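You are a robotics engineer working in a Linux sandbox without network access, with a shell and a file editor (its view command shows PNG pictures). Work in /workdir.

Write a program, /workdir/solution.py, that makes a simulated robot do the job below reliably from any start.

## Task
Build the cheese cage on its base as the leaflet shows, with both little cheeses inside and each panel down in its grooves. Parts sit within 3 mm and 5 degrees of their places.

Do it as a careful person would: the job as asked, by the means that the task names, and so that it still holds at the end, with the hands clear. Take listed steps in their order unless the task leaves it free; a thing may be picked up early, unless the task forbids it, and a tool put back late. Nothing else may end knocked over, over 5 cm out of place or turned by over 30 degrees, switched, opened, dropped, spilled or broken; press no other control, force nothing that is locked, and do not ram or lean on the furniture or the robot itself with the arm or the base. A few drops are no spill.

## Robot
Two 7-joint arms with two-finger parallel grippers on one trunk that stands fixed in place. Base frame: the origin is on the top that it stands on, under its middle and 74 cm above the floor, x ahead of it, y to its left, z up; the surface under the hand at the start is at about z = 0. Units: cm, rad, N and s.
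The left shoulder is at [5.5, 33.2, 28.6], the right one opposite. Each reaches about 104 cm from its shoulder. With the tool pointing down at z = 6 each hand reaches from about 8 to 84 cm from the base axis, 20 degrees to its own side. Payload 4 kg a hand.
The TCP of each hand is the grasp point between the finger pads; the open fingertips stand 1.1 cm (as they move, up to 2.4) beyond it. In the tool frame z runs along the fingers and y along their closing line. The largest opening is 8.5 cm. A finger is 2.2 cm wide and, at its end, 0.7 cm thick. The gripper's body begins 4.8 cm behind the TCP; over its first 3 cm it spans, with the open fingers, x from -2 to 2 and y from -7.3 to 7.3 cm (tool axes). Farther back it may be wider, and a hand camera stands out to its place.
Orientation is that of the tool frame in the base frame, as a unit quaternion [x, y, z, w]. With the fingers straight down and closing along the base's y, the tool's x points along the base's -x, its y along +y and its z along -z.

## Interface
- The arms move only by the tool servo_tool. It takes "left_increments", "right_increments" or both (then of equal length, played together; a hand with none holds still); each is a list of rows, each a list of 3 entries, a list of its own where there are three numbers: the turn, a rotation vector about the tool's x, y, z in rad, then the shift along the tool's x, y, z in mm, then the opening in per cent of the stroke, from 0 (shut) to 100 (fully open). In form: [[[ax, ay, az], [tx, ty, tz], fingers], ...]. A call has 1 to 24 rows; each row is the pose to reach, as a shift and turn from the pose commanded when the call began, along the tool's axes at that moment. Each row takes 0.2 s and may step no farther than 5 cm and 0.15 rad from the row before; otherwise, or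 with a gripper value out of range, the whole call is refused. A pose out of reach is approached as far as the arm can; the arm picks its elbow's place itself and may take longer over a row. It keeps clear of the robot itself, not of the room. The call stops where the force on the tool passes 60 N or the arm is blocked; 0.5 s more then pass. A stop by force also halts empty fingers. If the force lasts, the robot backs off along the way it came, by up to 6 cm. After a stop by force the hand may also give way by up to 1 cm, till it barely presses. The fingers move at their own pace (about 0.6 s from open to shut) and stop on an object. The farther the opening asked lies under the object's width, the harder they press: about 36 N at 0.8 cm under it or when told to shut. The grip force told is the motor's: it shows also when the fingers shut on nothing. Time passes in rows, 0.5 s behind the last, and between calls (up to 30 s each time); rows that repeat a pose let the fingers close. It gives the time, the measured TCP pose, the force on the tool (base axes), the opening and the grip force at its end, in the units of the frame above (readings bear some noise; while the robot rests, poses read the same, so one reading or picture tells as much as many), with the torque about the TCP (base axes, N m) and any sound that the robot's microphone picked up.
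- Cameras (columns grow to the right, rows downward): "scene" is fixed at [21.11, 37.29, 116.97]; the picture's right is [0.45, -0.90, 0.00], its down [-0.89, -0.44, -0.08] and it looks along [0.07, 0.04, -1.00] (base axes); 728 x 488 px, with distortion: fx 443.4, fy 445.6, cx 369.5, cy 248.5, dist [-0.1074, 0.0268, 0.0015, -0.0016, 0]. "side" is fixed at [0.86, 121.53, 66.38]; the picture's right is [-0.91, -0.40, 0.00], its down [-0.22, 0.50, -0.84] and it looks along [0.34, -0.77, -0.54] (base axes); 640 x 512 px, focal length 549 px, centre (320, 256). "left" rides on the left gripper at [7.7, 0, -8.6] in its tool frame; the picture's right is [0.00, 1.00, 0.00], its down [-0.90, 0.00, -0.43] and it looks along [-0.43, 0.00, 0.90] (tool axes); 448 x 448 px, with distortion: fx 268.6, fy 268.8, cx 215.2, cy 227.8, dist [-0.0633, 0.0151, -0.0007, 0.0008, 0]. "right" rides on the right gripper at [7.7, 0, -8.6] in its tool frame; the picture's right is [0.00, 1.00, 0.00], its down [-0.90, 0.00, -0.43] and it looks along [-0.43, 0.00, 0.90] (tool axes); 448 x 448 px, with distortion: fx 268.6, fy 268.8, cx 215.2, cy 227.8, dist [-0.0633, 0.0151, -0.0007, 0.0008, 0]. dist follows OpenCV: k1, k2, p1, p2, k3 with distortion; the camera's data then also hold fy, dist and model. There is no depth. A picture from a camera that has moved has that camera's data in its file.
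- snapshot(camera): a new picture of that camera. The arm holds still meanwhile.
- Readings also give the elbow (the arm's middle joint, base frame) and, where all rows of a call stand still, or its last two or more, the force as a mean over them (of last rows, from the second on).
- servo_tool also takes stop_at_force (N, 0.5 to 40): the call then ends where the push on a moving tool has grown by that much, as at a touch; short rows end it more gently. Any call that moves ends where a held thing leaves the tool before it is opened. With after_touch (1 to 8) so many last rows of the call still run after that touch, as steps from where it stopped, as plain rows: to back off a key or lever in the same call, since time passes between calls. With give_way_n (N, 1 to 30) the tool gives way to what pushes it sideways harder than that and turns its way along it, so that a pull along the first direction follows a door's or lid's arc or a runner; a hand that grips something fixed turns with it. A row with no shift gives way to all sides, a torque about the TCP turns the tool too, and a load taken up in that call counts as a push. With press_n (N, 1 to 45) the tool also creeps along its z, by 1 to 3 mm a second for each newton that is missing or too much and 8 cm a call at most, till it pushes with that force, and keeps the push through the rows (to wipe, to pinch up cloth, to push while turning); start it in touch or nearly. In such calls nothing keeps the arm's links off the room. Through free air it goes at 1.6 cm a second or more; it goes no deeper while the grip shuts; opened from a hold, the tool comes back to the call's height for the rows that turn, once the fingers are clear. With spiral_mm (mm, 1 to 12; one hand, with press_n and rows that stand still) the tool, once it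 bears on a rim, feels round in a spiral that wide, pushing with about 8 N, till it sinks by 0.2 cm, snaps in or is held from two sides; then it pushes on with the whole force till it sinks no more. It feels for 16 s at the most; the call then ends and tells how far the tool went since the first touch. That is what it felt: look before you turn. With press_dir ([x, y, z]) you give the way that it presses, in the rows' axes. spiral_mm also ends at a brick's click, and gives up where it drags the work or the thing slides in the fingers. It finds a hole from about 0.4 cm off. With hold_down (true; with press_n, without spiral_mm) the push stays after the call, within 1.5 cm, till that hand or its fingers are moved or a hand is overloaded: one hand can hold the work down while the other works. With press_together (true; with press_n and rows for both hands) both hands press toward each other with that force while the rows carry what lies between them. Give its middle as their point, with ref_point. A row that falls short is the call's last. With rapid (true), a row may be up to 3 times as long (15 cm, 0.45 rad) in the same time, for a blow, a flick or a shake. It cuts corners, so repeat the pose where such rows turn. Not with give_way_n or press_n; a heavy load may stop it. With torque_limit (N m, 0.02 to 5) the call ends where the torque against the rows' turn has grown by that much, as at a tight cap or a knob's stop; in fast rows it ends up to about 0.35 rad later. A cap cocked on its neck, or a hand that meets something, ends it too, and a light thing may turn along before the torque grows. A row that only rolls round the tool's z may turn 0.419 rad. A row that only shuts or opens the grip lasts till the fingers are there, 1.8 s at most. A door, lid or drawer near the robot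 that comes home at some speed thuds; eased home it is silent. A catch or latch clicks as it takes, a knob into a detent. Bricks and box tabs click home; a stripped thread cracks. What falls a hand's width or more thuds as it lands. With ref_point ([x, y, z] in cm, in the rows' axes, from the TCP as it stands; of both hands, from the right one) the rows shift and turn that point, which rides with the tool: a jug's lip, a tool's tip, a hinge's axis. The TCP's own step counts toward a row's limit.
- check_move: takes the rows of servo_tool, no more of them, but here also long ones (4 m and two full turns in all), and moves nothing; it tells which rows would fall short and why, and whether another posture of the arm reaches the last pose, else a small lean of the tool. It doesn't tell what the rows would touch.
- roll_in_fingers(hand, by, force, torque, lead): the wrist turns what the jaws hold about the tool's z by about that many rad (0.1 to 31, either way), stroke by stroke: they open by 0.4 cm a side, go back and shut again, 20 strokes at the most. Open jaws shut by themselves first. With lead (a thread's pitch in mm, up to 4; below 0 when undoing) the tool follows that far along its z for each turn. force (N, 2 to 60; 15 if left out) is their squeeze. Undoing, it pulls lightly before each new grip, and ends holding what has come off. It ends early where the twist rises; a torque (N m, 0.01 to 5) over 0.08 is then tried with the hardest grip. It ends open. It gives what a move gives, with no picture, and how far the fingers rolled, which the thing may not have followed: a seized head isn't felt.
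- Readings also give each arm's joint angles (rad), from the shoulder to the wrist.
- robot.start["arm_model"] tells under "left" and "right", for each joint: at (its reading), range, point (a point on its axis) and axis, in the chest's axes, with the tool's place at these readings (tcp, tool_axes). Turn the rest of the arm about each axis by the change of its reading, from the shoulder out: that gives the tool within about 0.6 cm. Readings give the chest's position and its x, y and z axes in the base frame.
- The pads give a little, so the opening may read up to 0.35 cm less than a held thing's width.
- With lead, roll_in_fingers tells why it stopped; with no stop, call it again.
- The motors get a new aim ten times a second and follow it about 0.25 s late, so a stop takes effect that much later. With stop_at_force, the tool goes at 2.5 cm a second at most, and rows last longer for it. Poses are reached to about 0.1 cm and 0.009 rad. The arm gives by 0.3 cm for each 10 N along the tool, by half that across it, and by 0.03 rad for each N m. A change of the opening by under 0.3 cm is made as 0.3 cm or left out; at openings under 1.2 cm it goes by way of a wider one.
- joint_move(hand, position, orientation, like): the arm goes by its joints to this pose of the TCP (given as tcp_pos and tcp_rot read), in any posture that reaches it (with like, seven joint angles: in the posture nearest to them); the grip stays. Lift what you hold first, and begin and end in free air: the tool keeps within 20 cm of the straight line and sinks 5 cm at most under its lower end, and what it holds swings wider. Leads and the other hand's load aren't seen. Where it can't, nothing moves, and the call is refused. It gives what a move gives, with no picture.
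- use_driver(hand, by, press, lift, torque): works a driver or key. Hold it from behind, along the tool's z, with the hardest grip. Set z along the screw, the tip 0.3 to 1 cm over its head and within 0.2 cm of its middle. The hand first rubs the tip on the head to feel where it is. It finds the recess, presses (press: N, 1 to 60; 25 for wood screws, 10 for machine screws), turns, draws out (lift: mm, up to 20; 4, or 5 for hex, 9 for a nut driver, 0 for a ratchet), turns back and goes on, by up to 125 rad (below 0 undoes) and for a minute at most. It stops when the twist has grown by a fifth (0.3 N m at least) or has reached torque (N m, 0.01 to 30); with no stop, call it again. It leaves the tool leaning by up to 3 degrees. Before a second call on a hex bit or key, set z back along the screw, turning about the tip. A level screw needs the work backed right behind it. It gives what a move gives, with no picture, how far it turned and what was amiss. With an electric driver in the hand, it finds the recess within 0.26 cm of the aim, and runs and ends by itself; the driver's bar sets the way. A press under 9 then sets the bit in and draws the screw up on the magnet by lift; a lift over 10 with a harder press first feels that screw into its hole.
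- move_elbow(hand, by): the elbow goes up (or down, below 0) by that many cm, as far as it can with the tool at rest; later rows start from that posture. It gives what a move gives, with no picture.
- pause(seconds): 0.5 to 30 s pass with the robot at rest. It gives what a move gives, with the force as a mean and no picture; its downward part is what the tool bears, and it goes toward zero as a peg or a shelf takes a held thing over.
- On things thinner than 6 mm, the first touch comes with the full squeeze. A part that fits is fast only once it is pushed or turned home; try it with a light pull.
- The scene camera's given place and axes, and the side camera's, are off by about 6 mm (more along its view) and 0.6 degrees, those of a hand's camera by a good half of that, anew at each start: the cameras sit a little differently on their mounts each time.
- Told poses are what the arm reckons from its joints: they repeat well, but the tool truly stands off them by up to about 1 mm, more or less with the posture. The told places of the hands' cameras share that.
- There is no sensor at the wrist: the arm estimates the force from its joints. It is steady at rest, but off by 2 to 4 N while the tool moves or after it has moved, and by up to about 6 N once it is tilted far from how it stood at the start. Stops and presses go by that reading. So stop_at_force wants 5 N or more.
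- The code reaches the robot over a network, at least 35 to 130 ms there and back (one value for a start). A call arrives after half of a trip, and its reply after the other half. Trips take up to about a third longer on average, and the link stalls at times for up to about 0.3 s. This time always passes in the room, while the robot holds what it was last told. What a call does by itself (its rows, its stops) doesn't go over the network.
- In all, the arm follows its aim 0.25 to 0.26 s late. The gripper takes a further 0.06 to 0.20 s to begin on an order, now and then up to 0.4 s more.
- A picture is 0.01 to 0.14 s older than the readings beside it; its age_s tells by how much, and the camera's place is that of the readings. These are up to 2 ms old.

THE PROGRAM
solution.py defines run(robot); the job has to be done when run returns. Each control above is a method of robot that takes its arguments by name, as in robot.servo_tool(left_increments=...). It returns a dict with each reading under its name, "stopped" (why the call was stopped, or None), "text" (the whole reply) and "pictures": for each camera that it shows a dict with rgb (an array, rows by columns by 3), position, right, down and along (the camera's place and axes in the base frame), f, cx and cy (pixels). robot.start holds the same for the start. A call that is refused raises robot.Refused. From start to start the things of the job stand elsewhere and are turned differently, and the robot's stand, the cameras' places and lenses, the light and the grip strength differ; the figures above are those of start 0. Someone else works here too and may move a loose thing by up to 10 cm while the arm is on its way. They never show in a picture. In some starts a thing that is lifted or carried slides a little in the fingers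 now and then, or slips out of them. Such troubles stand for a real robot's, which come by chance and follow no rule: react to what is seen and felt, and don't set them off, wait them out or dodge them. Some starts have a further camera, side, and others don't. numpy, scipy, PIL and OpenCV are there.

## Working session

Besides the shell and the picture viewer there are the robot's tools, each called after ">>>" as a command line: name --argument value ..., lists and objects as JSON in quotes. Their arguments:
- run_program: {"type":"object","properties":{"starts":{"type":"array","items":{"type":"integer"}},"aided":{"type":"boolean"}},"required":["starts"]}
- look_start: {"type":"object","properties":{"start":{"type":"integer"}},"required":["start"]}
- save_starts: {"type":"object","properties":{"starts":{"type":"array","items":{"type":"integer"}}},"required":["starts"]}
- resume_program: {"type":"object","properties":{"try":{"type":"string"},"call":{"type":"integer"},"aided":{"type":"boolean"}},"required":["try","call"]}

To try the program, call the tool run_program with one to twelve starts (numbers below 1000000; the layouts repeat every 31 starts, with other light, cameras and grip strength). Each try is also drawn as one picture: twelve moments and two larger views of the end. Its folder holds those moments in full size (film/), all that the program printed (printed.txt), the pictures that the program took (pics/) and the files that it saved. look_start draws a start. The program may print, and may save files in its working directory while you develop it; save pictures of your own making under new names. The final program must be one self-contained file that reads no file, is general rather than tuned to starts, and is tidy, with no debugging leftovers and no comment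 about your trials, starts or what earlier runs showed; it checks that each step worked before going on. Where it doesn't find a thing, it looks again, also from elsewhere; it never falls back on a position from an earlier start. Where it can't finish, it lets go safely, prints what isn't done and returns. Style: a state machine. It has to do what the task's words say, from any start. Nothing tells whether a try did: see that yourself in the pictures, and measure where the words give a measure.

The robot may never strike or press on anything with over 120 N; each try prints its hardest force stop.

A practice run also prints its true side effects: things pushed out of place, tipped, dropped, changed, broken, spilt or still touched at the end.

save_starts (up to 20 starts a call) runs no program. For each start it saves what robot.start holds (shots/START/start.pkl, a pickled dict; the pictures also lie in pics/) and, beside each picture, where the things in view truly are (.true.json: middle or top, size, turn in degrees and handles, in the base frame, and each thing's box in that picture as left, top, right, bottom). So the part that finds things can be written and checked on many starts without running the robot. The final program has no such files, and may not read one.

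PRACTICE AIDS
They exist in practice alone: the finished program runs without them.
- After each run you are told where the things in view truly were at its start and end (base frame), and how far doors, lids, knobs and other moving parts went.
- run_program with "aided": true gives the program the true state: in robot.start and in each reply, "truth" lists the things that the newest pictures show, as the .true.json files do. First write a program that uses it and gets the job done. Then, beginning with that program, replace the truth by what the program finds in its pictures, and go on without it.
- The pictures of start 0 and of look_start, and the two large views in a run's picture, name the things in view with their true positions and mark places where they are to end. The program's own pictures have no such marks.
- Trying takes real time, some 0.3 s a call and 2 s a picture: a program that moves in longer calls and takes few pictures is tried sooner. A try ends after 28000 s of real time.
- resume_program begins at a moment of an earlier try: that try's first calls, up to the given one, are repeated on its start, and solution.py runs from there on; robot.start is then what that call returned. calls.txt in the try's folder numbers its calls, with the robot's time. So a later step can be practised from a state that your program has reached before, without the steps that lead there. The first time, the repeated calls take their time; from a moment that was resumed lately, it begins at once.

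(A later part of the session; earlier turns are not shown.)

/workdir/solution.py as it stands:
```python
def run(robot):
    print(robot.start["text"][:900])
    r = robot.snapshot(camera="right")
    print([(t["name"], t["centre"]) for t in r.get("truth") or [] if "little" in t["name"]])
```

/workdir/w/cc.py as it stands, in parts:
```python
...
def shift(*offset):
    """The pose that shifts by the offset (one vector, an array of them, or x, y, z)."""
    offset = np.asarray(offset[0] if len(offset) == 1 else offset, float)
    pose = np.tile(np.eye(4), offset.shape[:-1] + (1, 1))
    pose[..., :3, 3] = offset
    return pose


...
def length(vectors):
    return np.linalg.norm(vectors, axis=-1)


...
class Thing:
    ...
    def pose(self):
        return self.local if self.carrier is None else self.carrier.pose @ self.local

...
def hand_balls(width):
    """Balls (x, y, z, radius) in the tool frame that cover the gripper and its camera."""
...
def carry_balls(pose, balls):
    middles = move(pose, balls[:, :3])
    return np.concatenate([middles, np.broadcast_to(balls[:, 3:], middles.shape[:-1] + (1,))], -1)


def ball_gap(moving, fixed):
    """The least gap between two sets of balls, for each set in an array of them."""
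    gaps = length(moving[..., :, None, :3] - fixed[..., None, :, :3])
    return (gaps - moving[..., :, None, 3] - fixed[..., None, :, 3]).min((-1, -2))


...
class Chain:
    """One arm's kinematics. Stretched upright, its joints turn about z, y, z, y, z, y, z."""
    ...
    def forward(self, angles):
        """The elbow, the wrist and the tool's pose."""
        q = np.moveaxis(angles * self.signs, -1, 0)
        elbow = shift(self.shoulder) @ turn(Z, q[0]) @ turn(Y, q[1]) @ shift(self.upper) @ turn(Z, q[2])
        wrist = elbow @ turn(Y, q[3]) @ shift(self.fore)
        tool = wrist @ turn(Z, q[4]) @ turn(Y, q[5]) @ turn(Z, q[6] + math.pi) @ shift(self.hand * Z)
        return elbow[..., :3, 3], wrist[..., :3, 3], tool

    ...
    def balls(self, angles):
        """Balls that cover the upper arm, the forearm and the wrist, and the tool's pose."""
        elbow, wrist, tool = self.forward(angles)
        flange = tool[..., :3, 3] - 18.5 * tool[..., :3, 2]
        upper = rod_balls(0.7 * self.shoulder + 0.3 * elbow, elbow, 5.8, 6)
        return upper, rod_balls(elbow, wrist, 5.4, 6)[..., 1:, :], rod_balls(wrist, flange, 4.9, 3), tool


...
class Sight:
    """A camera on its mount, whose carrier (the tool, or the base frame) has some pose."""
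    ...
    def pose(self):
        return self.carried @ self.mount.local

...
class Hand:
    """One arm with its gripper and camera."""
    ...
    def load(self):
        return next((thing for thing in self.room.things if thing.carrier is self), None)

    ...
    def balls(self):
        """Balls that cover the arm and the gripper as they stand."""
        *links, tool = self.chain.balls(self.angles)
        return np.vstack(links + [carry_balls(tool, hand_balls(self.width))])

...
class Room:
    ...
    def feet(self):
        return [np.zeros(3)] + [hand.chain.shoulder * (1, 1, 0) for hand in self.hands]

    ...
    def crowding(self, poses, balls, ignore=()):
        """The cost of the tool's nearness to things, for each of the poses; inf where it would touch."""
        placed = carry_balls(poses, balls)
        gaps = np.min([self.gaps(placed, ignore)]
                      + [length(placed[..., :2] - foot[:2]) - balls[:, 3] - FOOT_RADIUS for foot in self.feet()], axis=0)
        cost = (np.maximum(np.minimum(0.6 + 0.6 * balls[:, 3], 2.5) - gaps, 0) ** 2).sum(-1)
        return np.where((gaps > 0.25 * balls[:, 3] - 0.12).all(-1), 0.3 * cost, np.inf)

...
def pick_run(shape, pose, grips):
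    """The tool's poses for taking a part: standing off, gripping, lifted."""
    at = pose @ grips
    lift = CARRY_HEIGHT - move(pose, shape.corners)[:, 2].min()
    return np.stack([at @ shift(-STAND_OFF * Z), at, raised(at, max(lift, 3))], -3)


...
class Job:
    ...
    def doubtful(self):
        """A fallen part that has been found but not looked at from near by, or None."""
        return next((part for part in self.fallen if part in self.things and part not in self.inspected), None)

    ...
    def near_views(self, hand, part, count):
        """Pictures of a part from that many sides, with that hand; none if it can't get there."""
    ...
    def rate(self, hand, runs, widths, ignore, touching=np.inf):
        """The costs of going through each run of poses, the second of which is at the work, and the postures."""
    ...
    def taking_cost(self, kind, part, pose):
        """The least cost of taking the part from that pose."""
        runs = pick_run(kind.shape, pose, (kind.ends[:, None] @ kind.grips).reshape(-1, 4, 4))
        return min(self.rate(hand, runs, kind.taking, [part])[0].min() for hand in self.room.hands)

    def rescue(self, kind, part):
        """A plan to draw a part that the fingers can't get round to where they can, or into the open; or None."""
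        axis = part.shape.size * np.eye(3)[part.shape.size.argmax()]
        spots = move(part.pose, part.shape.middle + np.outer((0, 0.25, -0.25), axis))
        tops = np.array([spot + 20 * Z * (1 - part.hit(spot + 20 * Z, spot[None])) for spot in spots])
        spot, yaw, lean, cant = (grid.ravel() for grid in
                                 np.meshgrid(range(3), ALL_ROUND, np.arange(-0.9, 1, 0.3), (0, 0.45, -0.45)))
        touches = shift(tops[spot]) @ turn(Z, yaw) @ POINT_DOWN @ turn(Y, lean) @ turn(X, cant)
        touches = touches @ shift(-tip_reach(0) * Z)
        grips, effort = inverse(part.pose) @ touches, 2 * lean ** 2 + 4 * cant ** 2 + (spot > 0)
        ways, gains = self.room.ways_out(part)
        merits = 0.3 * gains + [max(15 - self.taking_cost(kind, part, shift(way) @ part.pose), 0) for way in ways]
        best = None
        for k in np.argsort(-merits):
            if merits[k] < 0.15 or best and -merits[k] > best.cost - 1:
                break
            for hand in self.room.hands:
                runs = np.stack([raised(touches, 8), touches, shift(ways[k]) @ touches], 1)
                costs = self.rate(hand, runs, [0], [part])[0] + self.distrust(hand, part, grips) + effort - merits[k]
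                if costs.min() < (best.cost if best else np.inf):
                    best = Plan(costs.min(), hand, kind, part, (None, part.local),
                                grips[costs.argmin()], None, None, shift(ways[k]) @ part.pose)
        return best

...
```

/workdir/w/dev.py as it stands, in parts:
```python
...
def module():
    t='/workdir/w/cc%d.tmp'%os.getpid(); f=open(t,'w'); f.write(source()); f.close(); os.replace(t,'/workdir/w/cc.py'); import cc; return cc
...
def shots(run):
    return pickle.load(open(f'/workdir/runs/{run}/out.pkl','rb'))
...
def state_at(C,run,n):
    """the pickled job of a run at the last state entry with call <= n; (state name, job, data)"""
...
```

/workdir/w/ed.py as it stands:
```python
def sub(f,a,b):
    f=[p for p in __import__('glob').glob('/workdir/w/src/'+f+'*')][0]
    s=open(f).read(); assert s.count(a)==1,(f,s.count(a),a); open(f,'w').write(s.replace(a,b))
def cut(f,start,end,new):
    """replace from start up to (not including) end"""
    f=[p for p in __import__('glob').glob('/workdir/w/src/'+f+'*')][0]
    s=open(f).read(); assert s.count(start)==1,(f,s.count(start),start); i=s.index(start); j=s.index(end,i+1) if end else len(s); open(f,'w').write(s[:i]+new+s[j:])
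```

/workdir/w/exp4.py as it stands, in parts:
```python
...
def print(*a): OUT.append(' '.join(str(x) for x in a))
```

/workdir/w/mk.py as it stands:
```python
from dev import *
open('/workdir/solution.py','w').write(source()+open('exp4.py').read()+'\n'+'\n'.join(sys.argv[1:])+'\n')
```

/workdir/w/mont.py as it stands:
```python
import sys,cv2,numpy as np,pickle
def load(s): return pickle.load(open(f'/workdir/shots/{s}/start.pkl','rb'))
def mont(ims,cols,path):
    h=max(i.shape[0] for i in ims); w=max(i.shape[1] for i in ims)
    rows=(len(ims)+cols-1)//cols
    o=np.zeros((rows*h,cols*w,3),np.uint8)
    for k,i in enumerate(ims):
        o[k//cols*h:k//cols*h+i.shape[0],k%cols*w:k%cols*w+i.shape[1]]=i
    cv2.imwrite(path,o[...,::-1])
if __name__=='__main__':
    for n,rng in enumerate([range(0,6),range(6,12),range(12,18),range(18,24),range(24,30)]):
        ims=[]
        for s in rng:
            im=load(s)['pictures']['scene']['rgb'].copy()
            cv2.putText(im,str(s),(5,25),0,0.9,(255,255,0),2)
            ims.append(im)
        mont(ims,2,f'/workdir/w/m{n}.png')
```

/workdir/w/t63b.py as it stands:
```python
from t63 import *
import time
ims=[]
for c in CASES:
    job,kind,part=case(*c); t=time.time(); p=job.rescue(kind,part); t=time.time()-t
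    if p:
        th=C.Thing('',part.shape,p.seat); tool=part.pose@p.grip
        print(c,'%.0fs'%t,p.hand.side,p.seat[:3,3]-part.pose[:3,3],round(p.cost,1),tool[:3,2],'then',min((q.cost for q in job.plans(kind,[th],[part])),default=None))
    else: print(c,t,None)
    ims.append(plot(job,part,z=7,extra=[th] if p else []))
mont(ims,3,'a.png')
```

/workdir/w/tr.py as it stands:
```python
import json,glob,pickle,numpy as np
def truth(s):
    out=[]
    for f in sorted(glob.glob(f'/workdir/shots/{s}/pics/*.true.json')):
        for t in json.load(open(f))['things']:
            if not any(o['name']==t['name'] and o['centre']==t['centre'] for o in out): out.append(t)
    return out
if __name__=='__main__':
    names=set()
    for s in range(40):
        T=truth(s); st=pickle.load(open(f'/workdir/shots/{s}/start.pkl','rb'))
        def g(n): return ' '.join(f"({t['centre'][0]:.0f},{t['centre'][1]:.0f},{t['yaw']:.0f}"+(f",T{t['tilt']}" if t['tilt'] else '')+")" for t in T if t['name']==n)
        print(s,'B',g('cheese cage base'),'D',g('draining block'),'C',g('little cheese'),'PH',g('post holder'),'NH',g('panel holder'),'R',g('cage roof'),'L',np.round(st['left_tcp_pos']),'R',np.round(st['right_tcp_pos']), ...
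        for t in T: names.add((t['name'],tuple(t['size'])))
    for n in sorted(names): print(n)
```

```bash
cd /workdir/w; cat > e4.py <<'EOF'
from ed import *
sub('70_job','''        """The least cost of taking the part from that pose."""
        runs = pick_run(kind.shape, pose, (kind.ends[:, None] @ kind.grips).reshape(-1, 4, 4))
        return min(self.rate(hand, runs, kind.taking, [part])[0].min() for hand in self.room.hands)
''','''        """The least cost of taking the part from that pose; 15 if it is hard or impossible."""
        runs = pick_run(kind.shape, pose, (kind.ends[:, None] @ kind.grips).reshape(-1, 4, 4))
        return min(self.rate(hand, runs, kind.taking, [part])[0].min(initial=15) for hand in self.room.hands)
''')
sub('70_job','''        merits = 0.3 * gains + [max(15 - self.taking_cost(kind, part, shift(way) @ part.pose), 0) for way in ways]
        best = None
''','''        merits = 0.3 * gains + self.taking_cost(kind, part, part.pose)
        merits -= [self.taking_cost(kind, part, shift(way) @ part.pose) for way in ways]
        best = None
''')
sub('70_job','''                      + [length(placed''','''                      + [length(placed''') if False else None
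sub('60_hand','''        gaps = np.min([self.gaps(placed, ignore)]
                      + [length(placed[..., :2] - foot[:2]) - balls[:, 3] - FOOT_RADIUS for foot in self.feet()], axis=0)
''','''        feet = np.min([length(placed[..., :2] - foot[:2]) for foot in self.feet()], axis=0)
        gaps = np.minimum(self.gaps(placed, ignore), feet - balls[:, 3] - FOOT_RADIUS)
''')
EOF
python3 e4.py; sed -i 's/304:(BLOCK,(10.7,-6.7))/304:(BLOCK,(10.4,-7.0))/; s/261:(BLOCK,(16.2,50))/261:(BLOCK,(16.1,50.9))/; s/215:(BLOCK,(19.7,44.2))/149:(BLOCK,(23,-5.8)),270:(BLOCK,(14.6,6.6))/' hook1.txt; sed -i 's/job.fallen\[part\] = part.local; job.inspect(); was = part.local/was = part.local; job.inspected[part] = None/' hook1.txt; python3 t63b.py | cut -c1-150; python3 mk.py "$(cat hook1.txt)"
```

```text
('039_start255', 'draining block', (19.8, 4.5)) 4s right [3. 0. 0.] -15.1 [-0.  0. -1.] then None
('039_start261', 'draining block', (16.2, 50)) 5s left [-7.07  7.07  0.  ] -13.8 [ 0.24 -0.45 -0.86] then 1.2431790560261493
('040_start283', 'cheese', (78.3, -9)) 16s right [ 2.59 -9.66  0.  ] -14.6 [ 0.11  0.42 -0.9 ] then 1.0729830440864663
('030_start203', 'cheese', (78.8, -1)) 29s left [4.24 4.24 0.  ] -12.3 [ 0.22 -0.38 -0.9 ] then 2.0233969509568075
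('042_start304', 'draining block', (10.7, -6.7)) 3s left [9.66 2.59 0.  ] -16.2 [-0.42 -0.11 -0.9 ] then 1.116384095170673
('042_start304', 'draining block', (23.1, -5.1)) 4s left [0.78 2.9  0.  ] -15.5 [-0. -0. -1.] then None
```

>>> run_program --starts '[304,255,261,149,270]' --aided true

```text
start 304: the program ran to its end; ended at 77 s after 37 calls; force stops 0; side effects: none; picture: runs/045_start304/film.png
truly, at the start (base frame, cm): cheese cage base middle [43.5, -10.5, 1.6], turned -79.0 degrees; grooved post middle [11.2, -15.9, 6.6], turned 10.0 degrees; grooved post middle [17.1, -14.9, 6.6], turned 10.0 degrees; grooved post middle [23.0, -13.9, 6.6], turned 10.0 degrees; grooved post middle [28.9, -12.9, 6.6], turned 10.0 degrees; draining block middle [17.1, -4.1, 0.9], turned 1.0 degrees; little cheese middle [63.3, 3.6, 1.1], turned -151.0 degrees; little cheese middle [93.4, -17.5, 1.5], turned 172.0 degrees; long gauze panel middle [71.7, -19.0, 5.6], turned 72.0 degrees; long gauze panel middle [67.5, -17.6, 5.6], turned 72.0 degrees; short gauze panel middle [63.3, -16.3, 5.6], turned 72.0 degrees; short gauze panel middle [59.1, -15.0, 5.6], turned 72.0 degrees; cage roof middle [19.8, 15.2, 2.7], turned 29.0 degrees; leaflet middle [56.8, 29.1, 13.3], turned 10.0 degrees; panel holder middle [65.4, -17.0, 1.1], turned 72.0 degrees; post holder middle [20.0, -14.4, 1.2], turned 10.0 degrees
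truly, at the end (base frame, cm): cheese cage base middle [43.5, -10.5, 1.6], turned -79.0 degrees; grooved post middle [11.2, -15.9, 6.6], turned 10.0 degrees; grooved post middle [17.1, -14.9, 6.6], turned 10.0 degrees; grooved post middle [23.0, -13.9, 6.6], turned 10.0 degrees; grooved post middle [28.9, -12.9, 6.6], turned 10.0 degrees; draining block middle [17.1, -4.1, 0.9], turned 1.0 degrees; little cheese middle [63.3, 3.6, 1.1], turned -151.0 degrees; little cheese middle [93.4, -17.5, 1.5], turned 172.0 degrees; long gauze panel middle [71.7, -19.0, 5.6], turned 72.0 degrees; long gauze panel middle [67.5, -17.6, 5.6], turned 72.0 degrees; short gauze panel middle [63.3, -16.3, 5.6], turned 72.0 degrees; short gauze panel middle [59.1, -15.0, 5.6], turned 72.0 degrees; cage roof middle [19.8, 15.2, 2.7], turned 29.0 degrees; leaflet middle [15.0, 58.1, 13.3], turned 180.0 degrees
placed 0 misses 0 cpu 16 | PRANK [-6.54 -2.65  0.  ] False | CRASH File "solution.py", line 1587, in run / state = state() / File "<string>", line 14, in choose

start 255: the program ran to its end; ended at 167 s after 81 calls; force stops 0; side effects: none; picture: runs/045_start255/film.png
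truly, at the start (base frame, cm): cheese cage base middle [41.5, 4.0, 1.6], turned -23.0 degrees; grooved post middle [16.0, -13.6, 6.6], turned 3.0 degrees; grooved post middle [22.0, -13.3, 6.6], turned 3.0 degrees; grooved post middle [28.0, -13.0, 6.6], turned 3.0 degrees; grooved post middle [34.0, -12.7, 6.6], turned 3.0 degrees; draining block middle [14.6, -2.0, 0.9], turned -161.0 degrees; little cheese middle [70.4, -25.7, 1.1], turned 69.0 degrees; little cheese middle [92.4, -0.2, 1.6], turned 52.0 degrees; long gauze panel middle [73.6, -4.1, 5.6], turned 88.0 degrees; long gauze panel middle [69.2, -3.9, 5.6], turned 88.0 degrees; short gauze panel middle [64.8, -3.8, 5.6], turned 88.0 degrees; short gauze panel middle [60.4, -3.6, 5.6], turned 88.0 degrees; cage roof middle [15.6, 15.9, 2.7], turned 24.0 degrees; leaflet middle [58.0, 27.3, 13.3], turned 1.0 degrees; panel holder middle [67.0, -3.9, 1.1], turned 88.0 degrees; post holder middle [25.0, -13.1, 1.2], turned 3.0 degrees
truly, at the end (base frame, cm): cheese cage base middle [41.5, 4.0, 1.6], turned -23.0 degrees; grooved post middle [16.0, -13.6, 6.6], turned 3.0 degrees; grooved post middle [22.0, -13.3, 6.6], turned 3.0 degrees; grooved post middle [28.0, -13.0, 6.6], turned 3.0 degrees; grooved post middle [34.0, -12.7, 6.6], turned 3.0 degrees; draining block middle [41.5, 4.1, 3.5], turned 157.0 degrees; little cheese middle [70.4, -25.7, 1.1], turned 69.0 degrees; little cheese middle [92.4, -0.2, 1.6], turned 52.0 degrees; long gauze panel middle [73.6, -4.1, 5.6], turned 88.0 degrees; long gauze panel middle [69.2, -3.9, 5.6], turned 88.0 degrees; short gauze panel middle [64.8, -3.8, 5.6], turned 88.0 degrees; short gauze panel middle [60.4, -3.6, 5.6], turned 88.0 degrees; cage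 roof middle [15.6, 15.9, 2.7], turned 24.0 degrees; leaflet middle [15.0, 58.1, 13.3], turned 180.0 degrees
placed 1 misses 0 cpu 21 | PRANK [5.07 6.37 0.  ] True | ?? call 50 draining block [19.1, 3.8, 0.9] -162.0 0 err [4.37 5.87 0.01] | The cheese cage is built.

start 261: the program ran to its end; ended at 77 s after 36 calls; force stops 0; side effects: none; picture: runs/045_start261/film.png
truly, at the start (base frame, cm): cheese cage base middle [36.2, 41.3, 1.6], turned -97.0 degrees; grooved post middle [14.6, 75.9, 6.6], turned -71.0 degrees; grooved post middle [16.5, 70.2, 6.6], turned -71.0 degrees; grooved post middle [18.5, 64.5, 6.6], turned -71.0 degrees; grooved post middle [20.5, 58.8, 6.6], turned -71.0 degrees; draining block middle [17.2, 42.7, 0.9], turned -47.0 degrees; little cheese middle [39.8, 3.6, 1.1], turned -76.0 degrees; little cheese middle [39.9, 21.3, 1.1], turned 21.0 degrees; long gauze panel middle [25.1, 12.5, 5.6], turned 5.0 degrees; long gauze panel middle [24.7, 16.9, 5.6], turned 5.0 degrees; short gauze panel middle [24.3, 21.3, 5.6], turned 5.0 degrees; short gauze panel middle [23.9, 25.7, 5.6], turned 5.0 degrees; cage roof middle [48.4, 72.4, 2.7], turned -35.0 degrees; leaflet middle [60.9, 30.6, 13.3], turned -103.0 degrees; small beech board middle [24.0, 1.0, 0.4], turned -90.0 degrees; oak stave middle [31.3, -19.3, 5.2], turned -90.0 degrees
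truly, at the end (base frame, cm): cheese cage base middle [36.2, 41.3, 1.6], turned -97.0 degrees; grooved post middle [14.6, 75.9, 6.6], turned -71.0 degrees; grooved post middle [16.5, 70.2, 6.6], turned -71.0 degrees; grooved post middle [18.5, 64.5, 6.6], turned -71.0 degrees; grooved post middle [20.5, 58.8, 6.6], turned -71.0 degrees; draining block middle [17.2, 42.7, 0.9], turned -47.0 degrees; little cheese middle [39.8, 3.6, 1.1], turned -76.0 degrees; little cheese middle [39.9, 21.3, 1.1], turned 21.0 degrees; long gauze panel middle [25.1, 12.5, 5.6], turned 5.0 degrees; long gauze panel middle [24.7, 16.9, 5.6], turned 5.0 degrees; short gauze panel middle [24.3, 21.3, 5.6], turned 5.0 degrees; short gauze panel middle [23.9, 25.7, 5.6], turned 5.0 degrees; cage roof middle [48.4, 72.4, 2.7], turned -35.0 degrees
placed 0 misses 0 cpu 16 | PRANK [-1.26  8.29  0.  ] False | CRASH File "solution.py", line 1587, in run / state = state() / File "<string>", line 14, in choose

start 149: the program ran to its end; ended at 82 s after 36 calls; force stops 0; side effects: none; picture: runs/045_start149/film.png
truly, at the start (base frame, cm): cheese cage base middle [43.5, -10.4, 1.6], turned -79.0 degrees; grooved post middle [11.2, -15.9, 6.6], turned 10.0 degrees; grooved post middle [17.1, -14.9, 6.6], turned 10.0 degrees; grooved post middle [23.0, -13.9, 6.6], turned 10.0 degrees; grooved post middle [28.9, -12.8, 6.6], turned 10.0 degrees; draining block middle [17.1, -4.1, 0.9], turned 1.0 degrees; little cheese middle [63.3, 3.6, 1.1], turned -151.0 degrees; little cheese middle [93.4, -17.5, 1.5], turned 172.0 degrees; long gauze panel middle [71.7, -19.0, 5.6], turned 72.0 degrees; long gauze panel middle [67.5, -17.6, 5.6], turned 72.0 degrees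; short gauze panel middle [63.3, -16.3, 5.6], turned 72.0 degrees; short gauze panel middle [59.1, -15.0, 5.6], turned 72.0 degrees; cage roof middle [19.8, 15.2, 2.7], turned 29.0 degrees; leaflet middle [56.8, 29.1, 13.3], turned 10.0 degrees; post holder middle [20.1, -14.4, 1.2], turned 10.0 degrees; panel holder middle [65.4, -17.0, 1.1], turned 72.0 degrees
truly, at the end (base frame, cm): cheese cage base middle [43.5, -10.4, 1.6], turned -79.0 degrees; grooved post middle [11.2, -15.9, 6.6], turned 10.0 degrees; grooved post middle [17.1, -14.9, 6.6], turned 10.0 degrees; grooved post middle [23.0, -13.9, 6.6], turned 10.0 degrees; grooved post middle [28.9, -12.8, 6.6], turned 10.0 degrees; draining block middle [17.1, -4.1, 0.9], turned 1.0 degrees; little cheese middle [63.3, 3.6, 1.1], turned -151.0 degrees; little cheese middle [93.4, -17.5, 1.5], turned 172.0 degrees; long gauze panel middle [71.7, -19.0, 5.6], turned 72.0 degrees; long gauze panel middle [67.5, -17.6, 5.6], turned 72.0 degrees; short gauze panel middle [63.3, -16.3, 5.6], turned 72.0 degrees; short gauze panel middle [59.1, -15.0, 5.6], turned 72.0 degrees; cage roof middle [19.8, 15.2, 2.7], turned 29.0 degrees; leaflet middle [15.0, 58.1, 13.3], turned 180.0 degrees
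placed 0 misses 0 cpu 16 | PRANK [ 5.77 -1.78  0.  ] False | CRASH File "solution.py", line 1587, in run / state = state() / File "<string>", line 14, in choose

start 270: the program ran to its end; ended at 77 s after 37 calls; force stops 0; side effects: none; picture: runs/045_start270/film.png
truly, at the start (base frame, cm): cheese cage base middle [44.0, -11.7, 1.6], turned -2.0 degrees; grooved post middle [6.4, -13.5, 6.6], turned -6.0 degrees; grooved post middle [12.4, -14.1, 6.6], turned -6.0 degrees; grooved post middle [18.3, -14.8, 6.6], turned -6.0 degrees; grooved post middle [24.3, -15.4, 6.6], turned -6.0 degrees; draining block middle [13.8, -2.7, 0.9], turned 172.0 degrees; little cheese middle [89.3, -21.0, 1.1], turned 50.0 degrees; little cheese middle [70.6, -22.8, 1.1], turned -17.0 degrees; long gauze panel middle [72.8, -3.7, 5.6], turned 100.0 degrees; long gauze panel middle [68.4, -4.5, 5.6], turned 100.0 degrees; short gauze panel middle [64.1, -5.2, 5.6], turned 100.0 degrees; short gauze panel middle [59.7, -5.9, 5.6], turned 100.0 degrees; cage roof middle [19.9, 17.4, 2.7], turned -9.0 degrees; leaflet middle [57.4, 27.9, 13.3], turned 9.0 degrees; panel holder middle [66.2, -4.8, 1.1], turned 100.0 degrees
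truly, at the end (base frame, cm): cheese cage base middle [44.0, -11.7, 1.6], turned -2.0 degrees; grooved post middle [6.4, -13.5, 6.6], turned -6.0 degrees; grooved post middle [12.4, -14.1, 6.6], turned -6.0 degrees; grooved post middle [18.3, -14.8, 6.6], turned -6.0 degrees; grooved post middle [24.3, -15.4, 6.6], turned -6.0 degrees; draining block middle [13.8, -2.7, 0.9], turned 172.0 degrees; little cheese middle [89.3, -21.0, 1.1], turned 50.0 degrees; little cheese middle [70.6, -22.8, 1.1], turned -17.0 degrees; long gauze panel middle [72.8, -3.7, 5.6], turned 100.0 degrees; long gauze panel middle [68.4, -4.5, 5.6], turned 100.0 degrees; short gauze panel middle [64.1, -5.2, 5.6], turned 100.0 degrees; short gauze panel middle [59.7, -5.9, 5.6], turned 100.0 degrees; cage roof middle [19.9, 17.4, 2.7], turned -9.0 degrees; leaflet middle [15.0, 58.1, 13.3], turned 180.0 degrees
placed 0 misses 0 cpu 15 | PRANK [0.75 9.36 0.  ] False | CRASH File "solution.py", line 1587, in run / state = state() / File "<string>", line 14, in choose
```

```bash
cd /workdir/w; sed -i 's/np.array(\[10.\])/np.array([100.])/' hook1.txt; python3 mk.py "$(cat hook1.txt)"; grep "DRAG\|dragged" ../runs/045_start255/log.txt
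```

```text
  dragged [5.07 6.37 0.  ] [5.02 6.31 0.03] [-2.1 -2.   7.9] None
```

>>> run_program --starts '[304,261,149,270]' --aided true

```text
start 304: the program ran to its end; ended at 347 s after 221 calls; force stops 0; side effects: none; picture: runs/046_start304/film.png
truly, at the start (base frame, cm): cheese cage base middle [43.5, -10.5, 1.6], turned -79.0 degrees; grooved post middle [11.2, -15.9, 6.6], turned 10.0 degrees; grooved post middle [17.1, -14.9, 6.6], turned 10.0 degrees; grooved post middle [23.0, -13.9, 6.6], turned 10.0 degrees; grooved post middle [28.9, -12.9, 6.6], turned 10.0 degrees; draining block middle [17.1, -4.1, 0.9], turned 1.0 degrees; little cheese middle [63.3, 3.6, 1.1], turned -151.0 degrees; little cheese middle [93.4, -17.5, 1.5], turned 172.0 degrees; long gauze panel middle [71.7, -19.0, 5.6], turned 72.0 degrees; long gauze panel middle [67.5, -17.6, 5.6], turned 72.0 degrees; short gauze panel middle [63.3, -16.3, 5.6], turned 72.0 degrees; short gauze panel middle [59.1, -15.0, 5.6], turned 72.0 degrees; cage roof middle [19.8, 15.2, 2.7], turned 29.0 degrees; leaflet middle [56.8, 29.1, 13.3], turned 10.0 degrees; panel holder middle [65.4, -17.0, 1.1], turned 72.0 degrees; post holder middle [20.0, -14.4, 1.2], turned 10.0 degrees
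truly, at the end (base frame, cm): cheese cage base middle [43.5, -10.5, 1.6], turned -79.0 degrees; grooved post middle [11.2, -15.9, 6.6], turned 10.0 degrees; grooved post middle [17.1, -14.9, 6.6], turned 10.0 degrees; grooved post middle [23.0, -13.9, 6.6], turned 10.0 degrees; grooved post middle [28.9, -12.9, 6.6], turned 10.0 degrees; draining block middle [11.3, -6.7, 0.9], turned 1.0 degrees; little cheese middle [63.3, 3.6, 1.1], turned -151.0 degrees; little cheese middle [93.4, -17.5, 1.5], turned 172.0 degrees; long gauze panel middle [71.7, -19.0, 5.6], turned 72.0 degrees; long gauze panel middle [67.5, -17.6, 5.6], turned 72.0 degrees; short gauze panel middle [63.3, -16.3, 5.6], turned 72.0 degrees; short gauze panel middle [59.1, -15.0, 5.6], turned 72.0 degrees; cage roof middle [19.8, 15.2, 2.7], turned 29.0 degrees; leaflet middle [15.0, 58.1, 13.3], turned 180.0 degrees
placed 0 misses 0 cpu 29 | PRANK [-6.61 -2.77  0.  ] True | ?? call 52 draining block [11.3, -6.7, 0.9] 1.0 0 err [-5.71 -2.47  0.01] | inspect: the left arm can't get there: it found no way there; nothing moved | inspect: the left arm can't get there: it found no way there; nothing moved | inspect: the left arm can't get there: it found no way there; nothing moved | inspect: the left arm can't get there: it found no way there; nothing moved | inspect: the left arm can't get there: it found no way there; nothing moved | i

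start 261: the program ran to its end; ended at 262 s after 109 calls; force stops 0; side effects: none; picture: runs/046_start261/film.png
truly, at the start (base frame, cm): cheese cage base middle [36.2, 41.3, 1.6], turned -97.0 degrees; grooved post middle [14.6, 75.9, 6.6], turned -71.0 degrees; grooved post middle [16.5, 70.2, 6.6], turned -71.0 degrees; grooved post middle [18.5, 64.5, 6.6], turned -71.0 degrees; grooved post middle [20.5, 58.8, 6.6], turned -71.0 degrees; draining block middle [17.2, 42.7, 0.9], turned -47.0 degrees; little cheese middle [39.8, 3.6, 1.1], turned -76.0 degrees; little cheese middle [39.9, 21.3, 1.1], turned 21.0 degrees; long gauze panel middle [25.1, 12.5, 5.6], turned 5.0 degrees; long gauze panel middle [24.7, 16.9, 5.6], turned 5.0 degrees; short gauze panel middle [24.3, 21.3, 5.6], turned 5.0 degrees; short gauze panel middle [23.9, 25.7, 5.6], turned 5.0 degrees; cage roof middle [48.4, 72.4, 2.7], turned -35.0 degrees; leaflet middle [60.9, 30.6, 13.3], turned -103.0 degrees; small beech board middle [24.0, 1.0, 0.4], turned -90.0 degrees; oak stave middle [31.3, -19.3, 5.2], turned -90.0 degrees
truly, at the end (base frame, cm): cheese cage base middle [36.2, 41.3, 1.6], turned -97.0 degrees; grooved post middle [14.6, 75.9, 6.6], turned -71.0 degrees; grooved post middle [16.5, 70.2, 6.6], turned -71.0 degrees; grooved post middle [18.5, 64.5, 6.6], turned -71.0 degrees; grooved post middle [20.5, 58.8, 6.6], turned -71.0 degrees; draining block middle [36.2, 41.3, 3.5], turned -97.0 degrees; little cheese middle [39.8, 3.6, 1.1], turned -76.0 degrees; little cheese middle [39.9, 21.3, 1.1], turned 21.0 degrees; long gauze panel middle [25.1, 12.5, 5.6], turned 5.0 degrees; long gauze panel middle [24.7, 16.9, 5.6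], turned 5.0 degrees; short gauze panel middle [24.3, 21.3, 5.6], turned 5.0 degrees; short gauze panel middle [23.9, 25.7, 5.6], turned 5.0 degrees; cage roof middle [48.4, 72.4, 2.7], turned -35.0 degrees
placed 1 misses 0 cpu 47 | PRANK [-1.29  8.25  0.  ] True | ?? call 50 draining block [15.8, 50.9, 0.9] -49.0 0 err [-1.59  8.25  0.01] | ?? call 76 draining block [10.2, 56.8, 0.9] -47.0 0 err [-2.08  2.38  0.04] | The cheese cage is built.

start 149: the program ran to its end; ended at 290 s after 117 calls; force stops 0; side effects: none; picture: runs/046_start149/film.png
truly, at the start (base frame, cm): cheese cage base middle [43.5, -10.4, 1.6], turned -79.0 degrees; grooved post middle [11.2, -15.9, 6.6], turned 10.0 degrees; grooved post middle [17.1, -14.9, 6.6], turned 10.0 degrees; grooved post middle [23.0, -13.9, 6.6], turned 10.0 degrees; grooved post middle [28.9, -12.8, 6.6], turned 10.0 degrees; draining block middle [17.1, -4.1, 0.9], turned 1.0 degrees; little cheese middle [63.3, 3.6, 1.1], turned -151.0 degrees; little cheese middle [93.4, -17.5, 1.5], turned 172.0 degrees; long gauze panel middle [71.7, -19.0, 5.6], turned 72.0 degrees; long gauze panel middle [67.5, -17.6, 5.6], turned 72.0 degrees; short gauze panel middle [63.3, -16.3, 5.6], turned 72.0 degrees; short gauze panel middle [59.1, -15.0, 5.6], turned 72.0 degrees; cage roof middle [19.8, 15.2, 2.7], turned 29.0 degrees; leaflet middle [56.8, 29.1, 13.3], turned 10.0 degrees; post holder middle [20.1, -14.4, 1.2], turned 10.0 degrees; panel holder middle [65.4, -17.0, 1.1], turned 72.0 degrees
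truly, at the end (base frame, cm): cheese cage base middle [43.5, -10.4, 1.6], turned -79.0 degrees; grooved post middle [11.2, -15.9, 6.6], turned 10.0 degrees; grooved post middle [17.1, -14.9, 6.6], turned 10.0 degrees; grooved post middle [23.0, -13.9, 6.6], turned 10.0 degrees; grooved post middle [28.9, -12.8, 6.6], turned 10.0 degrees; draining block middle [43.4, -10.4, 3.5], turned 101.0 degrees; little cheese middle [63.3, 3.6, 1.1], turned -151.0 degrees; little cheese middle [93.4, -17.5, 1.5], turned 172.0 degrees; long gauze panel middle [71.7, -19.0, 5.6], turned 72.0 degrees; long gauze panel middle [67.5, -17.6, 5.6], turned 72.0 degrees; short gauze panel middle [63.3, -16.3, 5.6], turned 72.0 degrees; short gauze panel middle [59.1, -15.0, 5.6], turned 72.0 degrees; cage roof middle [19.8, 15.2, 2.7], turned 29.0 degrees; leaflet middle [15.0, 58.1, 13.3], turned 180.0 degrees
placed 1 misses 0 cpu 51 | PRANK [ 5.9  -1.74  0.  ] True | ?? call 49 draining block [22.4, -5.4, 0.9] 1.0 0 err [ 5.3  -1.34  0.01] | The cheese cage is built.

start 270: the program ran to its end; ended at 172 s after 86 calls; force stops 0; side effects: none; picture: runs/046_start270/film.png
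truly, at the start (base frame, cm): cheese cage base middle [44.0, -11.7, 1.6], turned -2.0 degrees; grooved post middle [6.4, -13.5, 6.6], turned -6.0 degrees; grooved post middle [12.4, -14.1, 6.6], turned -6.0 degrees; grooved post middle [18.3, -14.8, 6.6], turned -6.0 degrees; grooved post middle [24.3, -15.4, 6.6], turned -6.0 degrees; draining block middle [13.8, -2.7, 0.9], turned 172.0 degrees; little cheese middle [89.3, -21.0, 1.1], turned 50.0 degrees; little cheese middle [70.6, -22.8, 1.1], turned -17.0 degrees; long gauze panel middle [72.8, -3.7, 5.6], turned 100.0 degrees; long gauze panel middle [68.4, -4.5, 5.6], turned 100.0 degrees; short gauze panel middle [64.1, -5.2, 5.6], turned 100.0 degrees; short gauze panel middle [59.7, -5.9, 5.6], turned 100.0 degrees; cage roof middle [19.9, 17.4, 2.7], turned -9.0 degrees; leaflet middle [57.4, 27.9, 13.3], turned 9.0 degrees; panel holder middle [66.2, -4.8, 1.1], turned 100.0 degrees
truly, at the end (base frame, cm): cheese cage base middle [44.0, -11.7, 1.6], turned -2.0 degrees; grooved post middle [6.4, -13.5, 6.6], turned -6.0 degrees; grooved post middle [12.4, -14.1, 6.6], turned -6.0 degrees; grooved post middle [18.3, -14.8, 6.6], turned -6.0 degrees; grooved post middle [24.3, -15.4, 6.6], turned -6.0 degrees; draining block middle [44.0, -11.7, 3.5], turned 179.0 degrees; little cheese middle [89.3, -21.0, 1.1], turned 50.0 degrees; little cheese middle [70.6, -22.8, 1.1], turned -17.0 degrees; long gauze panel middle [72.8, -3.7, 5.6], turned 100.0 degrees; long gauze panel middle [68.4, -4.5, 5.6], turned 100.0 degrees; short gauze panel middle [64.1, -5.2, 5.6], turned 100.0 degrees; short gauze panel middle [59.7, -5.9, 5.6], turned 100.0 degrees; cage roof middle [19.9, 17.4, 2.7], turned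 -9.0 degrees; leaflet middle [15.0, 58.1, 13.3], turned 180.0 degrees
placed 1 misses 0 cpu 20 | PRANK [0.71 9.37 0.  ] True | ?? call 50 draining block [14.0, 5.4, 0.9] 174.0 0 err [0.11 8.17 0.01] | The cheese cage is built.
```

```bash
cd /workdir/w; sed -n 10,70p ../runs/046_start304/log.txt | cut -c1-130 | head -50; grep -c refused ../runs/*/log.txt | grep -v ":0"; cat > t65.py <<'EOF'
from dev import *
C=module(); C.log=lambda *a:None
d=shots('046_start304'); ns=[n for n,(name,_) in sorted(d['states'].items()) if name=='inspect']; print(ns); del d
name,job,d=state_at(C,'046_start304',ns[1])
part=job.doubtful()
class Stop(Exception): pass
def swing(self,angles,halvings=3):
    el,wr,tool=self.chain.forward(angles)
    *links,tl=self.chain.balls(angles); tb=C.carry_balls(tl,C.hand_balls(8.5))
    print(self.side,angles,'elbow',el,'wrist',wr,'tcp',tool[:3,3],'z',tool[:3,2],'x',tool[:3,0],'mast gaps',[round(C.ball_gap(b,C.MAST),1) for b in links+[tb]],'col',[round(C.ball_gap(b,self.chain.column),1) for b in links[1:]+[tb]], 'upper',round(C.ball_gap(tb,links[0]),1))
    self.angles=angles; self.pose=self.aim=tool
C.Hand.swing=swing
C.Hand.look=lambda self: C.Sight(self.lens,self.pose,self.mount,[])
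for h in job.room.hands: print(h.side,h.angles)
job.near_views(job.room.hands[0],part,3)
EOF
python3 t65.py
```

```text
  find cheese 0.82+0.67 [ 93.35 -17.52   1.05] -0 t0
[choose]  call 37
PRANK [-6.61 -2.77  0.  ] True
  dragged [-6.61 -2.77  0.  ] [-6.21 -2.8   0.15] [ 4.   3.1 10.7] None
[choose] draining block call 49
  plan left draining block [17.01 -4.23  0.9 ] 1 t0 cost 0.30 lean 0.15  
[gauge] draining block call 50
  viewpoint 0.09
   ?? call 52 draining block [11.3, -6.7, 0.9] 1.0 0 err [-5.71 -2.47  0.01] 
  gauged (0.89 327)
[choose] draining block call 52
  plan left draining block [17.01 -4.23  0.9 ] 1 t0 cost 0.29 lean 0.15  
[approach] draining block call 53
  far (0.18 252) (0.86 279)
  sight (0.86 279)
  at [11.37 -6.65  0.9 ] 0 t0 off 6.20
[choose] draining block call 57
[inspect] draining block call 57
  viewpoint 1.55
  viewpoint 2.61
  refused joint_move it found no way there; nothing moved
  refused joint_move it found no way there; nothing moved
  refused joint_move it found no way there; nothing moved
  refused joint_move it found no way there; nothing moved
inspect: the left arm can't get there: it found no way there; nothing moved
[recover] draining block call 64
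[choose] draining block call 67
[inspect] draining block call 67
  viewpoint 1.59
  viewpoint 1.68
  viewpoint 3.73
  refused joint_move it found no way there; nothing moved
  refused joint_move it found no way there; nothing moved
  refused joint_move it found no way there; nothing moved
  refused joint_move it found no way there; nothing moved
inspect: the left arm can't get there: it found no way there; nothing moved
[recover] draining block call 78
[choose] draining block call 81
[inspect] draining block call 81
  viewpoint 1.59
  viewpoint 1.68
  viewpoint 3.72
  refused joint_move it found no way there; nothing moved
  refused joint_move it found no way there; nothing moved
  refused joint_move it found no way there; nothing moved
  refused joint_move it found no way there; nothing moved
inspect: the left arm can't get there: it found no way there; nothing moved
[recover] draining block call 92
[choose] draining block call 95
[inspect] draining block call 95
../runs/025_start146/log.txt:1
../runs/027_start160/log.txt:4
../runs/030_start208/log.txt:1
../runs/034_start212/log.txt:1
../runs/034_start214/log.txt:1
../runs/043_start255/log.txt:4
../runs/046_start304/log.txt:36
[]Traceback (most recent call last):
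  File "/workdir/w/t65.py", line 4, in <module>
    name,job,d=state_at(C,'046_start304',ns[1])
                                         ~~^^^
IndexError: list index out of range
```

```bash
cd /workdir/w; sed -i "s/ns\[1\])/67)/" t65.py; cat >> t65.py <<'EOF'
print('----'); name,job,d=state_at(C,'043_start255',37); part=next(t for t in job.things if t.shape is C.BLOCK)
job.near_views(job.room.hands[0],part,3)
EOF
python3 t65.py | cut -c1-330;  grep -B4 -A3 refused ../runs/027_start160/log.txt | cut -c1-120 | head -20
```

```text
[]
left [ 1.79  0.88 -0.07  0.96  0.31  1.81  0.44]
right [-1.02 -0.03  0.72  1.47  0.02  1.69 -0.06]
right [-1.75  0.    0.    1.45  0.    1.69 -0.06] elbow [  4.84 -32.78  70.66] wrist [  0.55 -63.72  74.44] tcp [  0.55 -63.72  43.49] z [-0. -0. -1.] x [-0.23 -0.97  0.  ] mast gaps [np.float64(26.7), np.float64(37.5), np.float64(57.7), np.float64(57.1)] col [np.float64(31.2), np.float64(34.5), np.float64(27.5)] upper 20.8
left [ 1.73  0.63 -0.05  1.16  0.2   1.7   0.36] elbow [ 3.2   8.45 62.66] wrist [ -4.28 -21.39  56.09] tcp [  2.89 -12.31  27.38] z [ 0.23  0.29 -0.93] x [-0.49 -0.79 -0.37] mast gaps [np.float64(13.8), np.float64(9.1), np.float64(11.8), np.float64(5.2)] col [np.float64(33.3), np.float64(43.2), np.float64(37.0)] upper 23.0
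left [ 1.47  0.46 -0.01  1.51  0.02  1.36 -0.01] elbow [ 9.01 14.46 66.25] wrist [ 10.34 -14.51  54.05] tcp [10.33 -8.84 23.63] z [-0.    0.18 -0.98] x [ 0.1  -0.98 -0.18] mast gaps [np.float64(21.0), np.float64(17.4), np.float64(14.9), np.float64(7.8)] col [np.float64(31.1), np.float64(36.8), np.float64(34.8)] upper 25.6
left [ 1.42  0.57  0.    1.63 -0.02  1.14 -0.1 ] elbow [10.64 10.79 64.03] wrist [ 13.29 -14.6   45.64] tcp [11.7  -8.66 15.31] z [-0.05  0.19 -0.98] x [ 0.25 -0.95 -0.2 ] mast gaps [np.float64(19.8), np.float64(17.5), np.float64(13.9), np.float64(6.1)] col [np.float64(30.5), np.float64(35.7), np.float64(34.7)] upper 27.0
left [ 0.84  0.62  0.    1.82 -0.61  1.08 -0.71] elbow [23.02 15.63 62.94] wrist [35.53 -0.38 38.92] tcp [18.65 -4.91 13.38] z [-0.55 -0.15 -0.83] x [ 0.8   0.21 -0.56] mast gaps [np.float64(24.4), np.float64(32.6), np.float64(21.8), np.float64(8.6)] col [np.float64(29.3), np.float64(31.8), np.float64(27.3)] upper 25.7
left [ 0.99  0.4   0.    1.61 -0.28  1.38 -0.53] elbow [15.86 20.12 67.42] wrist [30.45 -4.45 54.25] tcp [19.54 -3.32 25.31] z [-0.35  0.04 -0.94] x [ 0.87 -0.36 -0.34] mast gaps [np.float64(24.8), np.float64(30.7), np.float64(26.5), np.float64(16.6)] col [np.float64(30.5), np.float64(33.8), np.float64(28.4)] upper 24.0
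left [1.67 0.51 0.   1.3  0.1  1.63 0.31] elbow [ 5.09 12.27 65.21] wrist [  0.76 -17.98  57.72] tcp [ 4.64 -9.13 28.31] z [ 0.13  0.29 -0.95] x [-0.39 -0.87 -0.31] mast gaps [np.float64(17.6), np.float64(11.9), np.float64(11.6), np.float64(4.1)] col [np.float64(32.4), np.float64(40.0), np.float64(34.2)] upper 23.3
left [1.82 0.9  0.   1.08 0.3  1.68 0.49] elbow [-0.9   0.72 54.7 ] wrist [ -9.15 -26.89  42.09] tcp [  3.2  -14.54  16.54] z [ 0.4   0.4  -0.83] x [-0.58 -0.58 -0.56] mast gaps [np.float64(5.4), np.float64(4.0), np.float64(13.2), np.float64(6.3)] col [np.float64(34.0), np.float64(45.8), np.float64(38.4)] upper 23.2
----
left [-0.49  0.05  0.2   1.58 -0.11  1.53 -0.44] elbow [ 7.2  34.93 70.63] wrist [32.3  53.81 68.88] tcp [33.96 51.3  38.07] z [ 0.05 -0.08 -1.  ] x [ 0.43  0.9  -0.05] mast gaps [np.float64(27.6), np.float64(41.6), np.float64(61.8), np.float64(59.4)] col [np.float64(30.5), np.float64(32.5), np.float64(25.7)] upper 21.8
left [ 0.4   0.11  0.03  1.7  -0.21  1.37 -0.87] elbow [10.6  32.3  70.43] wrist [38.6  19.93 63.17] tcp [35.62 14.26 32.89] z [-0.1  -0.18 -0.98] x [ 0.85  0.5  -0.18] mast gaps [np.float64(27.3), np.float64(37.7), np.float64(43.1), np.float64(35.4)] col [np.float64(29.7), np.float64(30.6), np.float64(23.5)] upper 21.3
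left [ 0.85  0.34  0.    2.22 -0.67  0.67 -1.08] elbow [16.08 23.33 68.32] wrist [26.58  9.43 42.12] tcp [18.06  0.91 13.61] z [-0.28 -0.28 -0.92] x [ 0.65  0.65 -0.39] mast gaps [np.float64(25.7), np.float64(27.3), np.float64(19.4), np.float64(6.8)] col [np.float64(22.1), np.float64(21.9), np.float64(21.1)] upper 21.0
left [ 1.24  0.69  0.    1.52 -0.08  1.32 -0.16] elbow [15.8   7.89 60.96] wrist [ 22.68 -16.35  42.12] tcp [16.65 -5.91 13.61] z [-0.19  0.34 -0.92] x [ 0.46 -0.8  -0.39] mast gaps [np.float64(20.4), np.float64(23.1), np.float64(19.1), np.float64(7.1)] col [np.float64(31.3), np.float64(37.2), np.float64(32.9)] upper 26.0
left [1.7  0.48 0.   1.31 0.13 1.65 0.36] elbow [ 4.65 13.67 65.98] wrist [ -0.67 -16.56  59.08] tcp [ 4.57 -8.11 29.77] z [ 0.17  0.27 -0.95] x [-0.46 -0.83 -0.32] mast gaps [np.float64(18.2), np.float64(11.2), np.float64(10.5), np.float64(3.3)] col [np.float64(32.3), np.float64(39.4), np.float64(32.8)] upper 23.0
left [1.82 0.82 0.   1.15 0.3  1.7  0.5 ] elbow [-0.36  2.85 57.29] wrist [ -8.69 -24.9   45.02] tcp [  3.67 -12.55  19.48] z [ 0.4   0.4  -0.83] x [-0.58 -0.58 -0.56] mast gaps [np.float64(7.0), np.float64(4.8), np.float64(11.8), np.float64(4.6)] col [np.float64(33.6), np.float64(43.9), np.float64(36.3)] upper 23.1
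[choose] post call 537
[inspect] post call 537
  viewpoint 1.87
  viewpoint 2.02
  refused joint_move it found no way there; nothing moved
  refused joint_move it found no way there; nothing moved
  refused joint_move it found no way there; nothing moved
  refused joint_move it found no way there; nothing moved
inspect: the left arm can't get there: it found no way there; nothing moved
[recover] post call 543
[finish] post call 546
```

```bash
cd /workdir/w; cat > t66.py <<'EOF'
from dev import *
for p in sorted(glob.glob('/workdir/runs/03[459]*/out.pkl')+glob.glob('/workdir/runs/040*/out.pkl')):
    d=pickle.load(open(p,'rb')); L=[(round(float(a[0]),2),s['state']) for s in d['shots'] for k,a in enumerate(s['angles']) if a[0]>1.5]
    if L: print(p.split('/')[-2],sorted(set(L))[::-1][:6])
EOF
python3 t66.py
```

```text
034_start211 [(1.76, 'engage'), (1.52, 'engage')]
034_start212 [(1.65, 'engage'), (1.5, 'engage')]
034_start213 [(1.82, 'engage')]
034_start214 [(1.79, 'inspect')]
034_start215 [(1.62, 'approach'), (1.61, 'engage'), (1.6, 'approach'), (1.56, 'grasp'), (1.53, 'grasp'), (1.52, 'inspect')]
034_start216 [(1.81, 'inspect'), (1.77, 'inspect')]
034_start218 [(1.52, 'engage')]
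035_start219 [(1.64, 'engage')]
035_start222 [(1.54, 'align')]
035_start223 [(1.67, 'engage')]
035_start224 [(2.19, 'engage'), (2.19, 'align'), (1.74, 'align'), (1.58, 'align'), (1.52, 'engage')]
035_start225 [(1.93, 'engage')]
035_start226 [(1.71, 'engage')]
039_start255 [(1.58, 'align')]
040_start253 [(1.57, 'align')]
```

```bash
cd /workdir/w; cat > t66.py <<'EOF'
from dev import *
C=module(); R=[]
for p in sorted(glob.glob('/workdir/runs/0[34][0-9]*/out.pkl')):
    d=pickle.load(open(p,'rb')); 
    if 'arm_model' not in d['start']: continue
    ch=[C.Chain(d['start']['arm_model'][h],d['start']['chest position']) for h in ('left','right')]
    for s in d['shots']:
        for k,a in enumerate(s['angles']):
            if a[0]>1.2:
                u,f,w,t=ch[k].balls(a); el,wr,_=ch[k].forward(a); o=ch[1-k].balls(s['angles'][1-k])
                R.append([k,a[0],C.ball_gap(u,C.MAST),C.ball_gap(f,C.MAST),C.ball_gap(np.vstack([f,w]),np.vstack([o[0],ch[1-k].column])),*el,*wr])
R=np.unique(np.array(R).round(1),axis=0); np.set_printoptions(precision=1)
print(R[np.argsort(R[:,3])[:10]]); print(R[np.argsort(R[:,4])[:6]])
d=shots('046_start304'); ch=[C.Chain(d['start']['arm_model'][h],d['start']['chest position']) for h in ('left','right')]
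for a in ([1.82,.9,0,1.08,.3,1.68,.49],[1.82,.82,0,1.15,.3,1.7,.5],[1.79,.88,-.07,.96,.31,1.81,.44]):
    a=np.array(a); u,f,w,t=ch[0].balls(a); o=ch[1].balls(np.array([-1.75,0,0,1.45,0,1.69,0])); print(C.ball_gap(u,C.MAST),C.ball_gap(f,C.MAST),C.ball_gap(np.vstack([f,w]),np.vstack([o[0],ch[1].column])))
EOF
python3 t66.py
```

```text
[[  0.    1.8  15.4   3.9  10.2   3.   11.3  64.5  -3.5 -11.4  43.8]
 [  0.    1.8  15.4   3.9  10.5   3.   11.3  64.5  -3.5 -11.4  43.8]
 [  0.    1.8  15.4   3.9  10.3   3.   11.3  64.5  -3.5 -11.4  43.8]
 [  1.    1.8   5.4   4.6   3.5  -0.1   0.5  53.3  -7.5  26.9  37.8]
 [  1.    1.7  18.9   4.7  10.6   5.6 -13.9  66.1   1.5   6.4  42.4]
 [  0.    1.8  15.9   5.1   8.4   2.3  13.1  65.5  -6.6 -14.   52.2]
 [  0.    1.8   8.    6.4   2.6   0.9   2.2  56.8  -6.8 -26.4  46. ]
 [  1.    1.6  17.5   6.5   9.2   5.6 -11.7  64.9   1.1  10.4  42.9]
 [  1.    1.7  17.3   6.6   7.4   5.  -11.9  65.    0.7  10.8  43.7]
 [  1.    1.7  17.3   6.6   7.3   5.  -11.9  65.    0.7  10.8  43.7]]
[[  1.    1.5  17.5  16.4   2.1   8.8  -8.2  62.5   9.6  21.2  51.3]
 [  0.    1.5  16.5  14.1   2.4   8.4   6.8  61.4   7.6 -19.5  44.2]
 [  0.    1.5  16.5  14.1   2.5   8.4   6.8  61.4   7.6 -19.5  44.2]
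 [  1.    1.5  19.   16.9   2.5   9.1 -10.8  64.2   9.9  18.1  51.8]
 [  1.    1.5  19.   16.9   2.6   9.1 -10.8  64.2   9.9  18.1  51.8]
 [  1.    1.6   9.1   8.8   2.6   5.8   2.4  51.4   5.2  19.8  25.2]]
5.334783214397994 3.913701792594315 4.977250770130055
6.940578930780706 4.723442744214157 5.329462493379178
6.618636208748544 5.252975242256129 4.288697113964148
```

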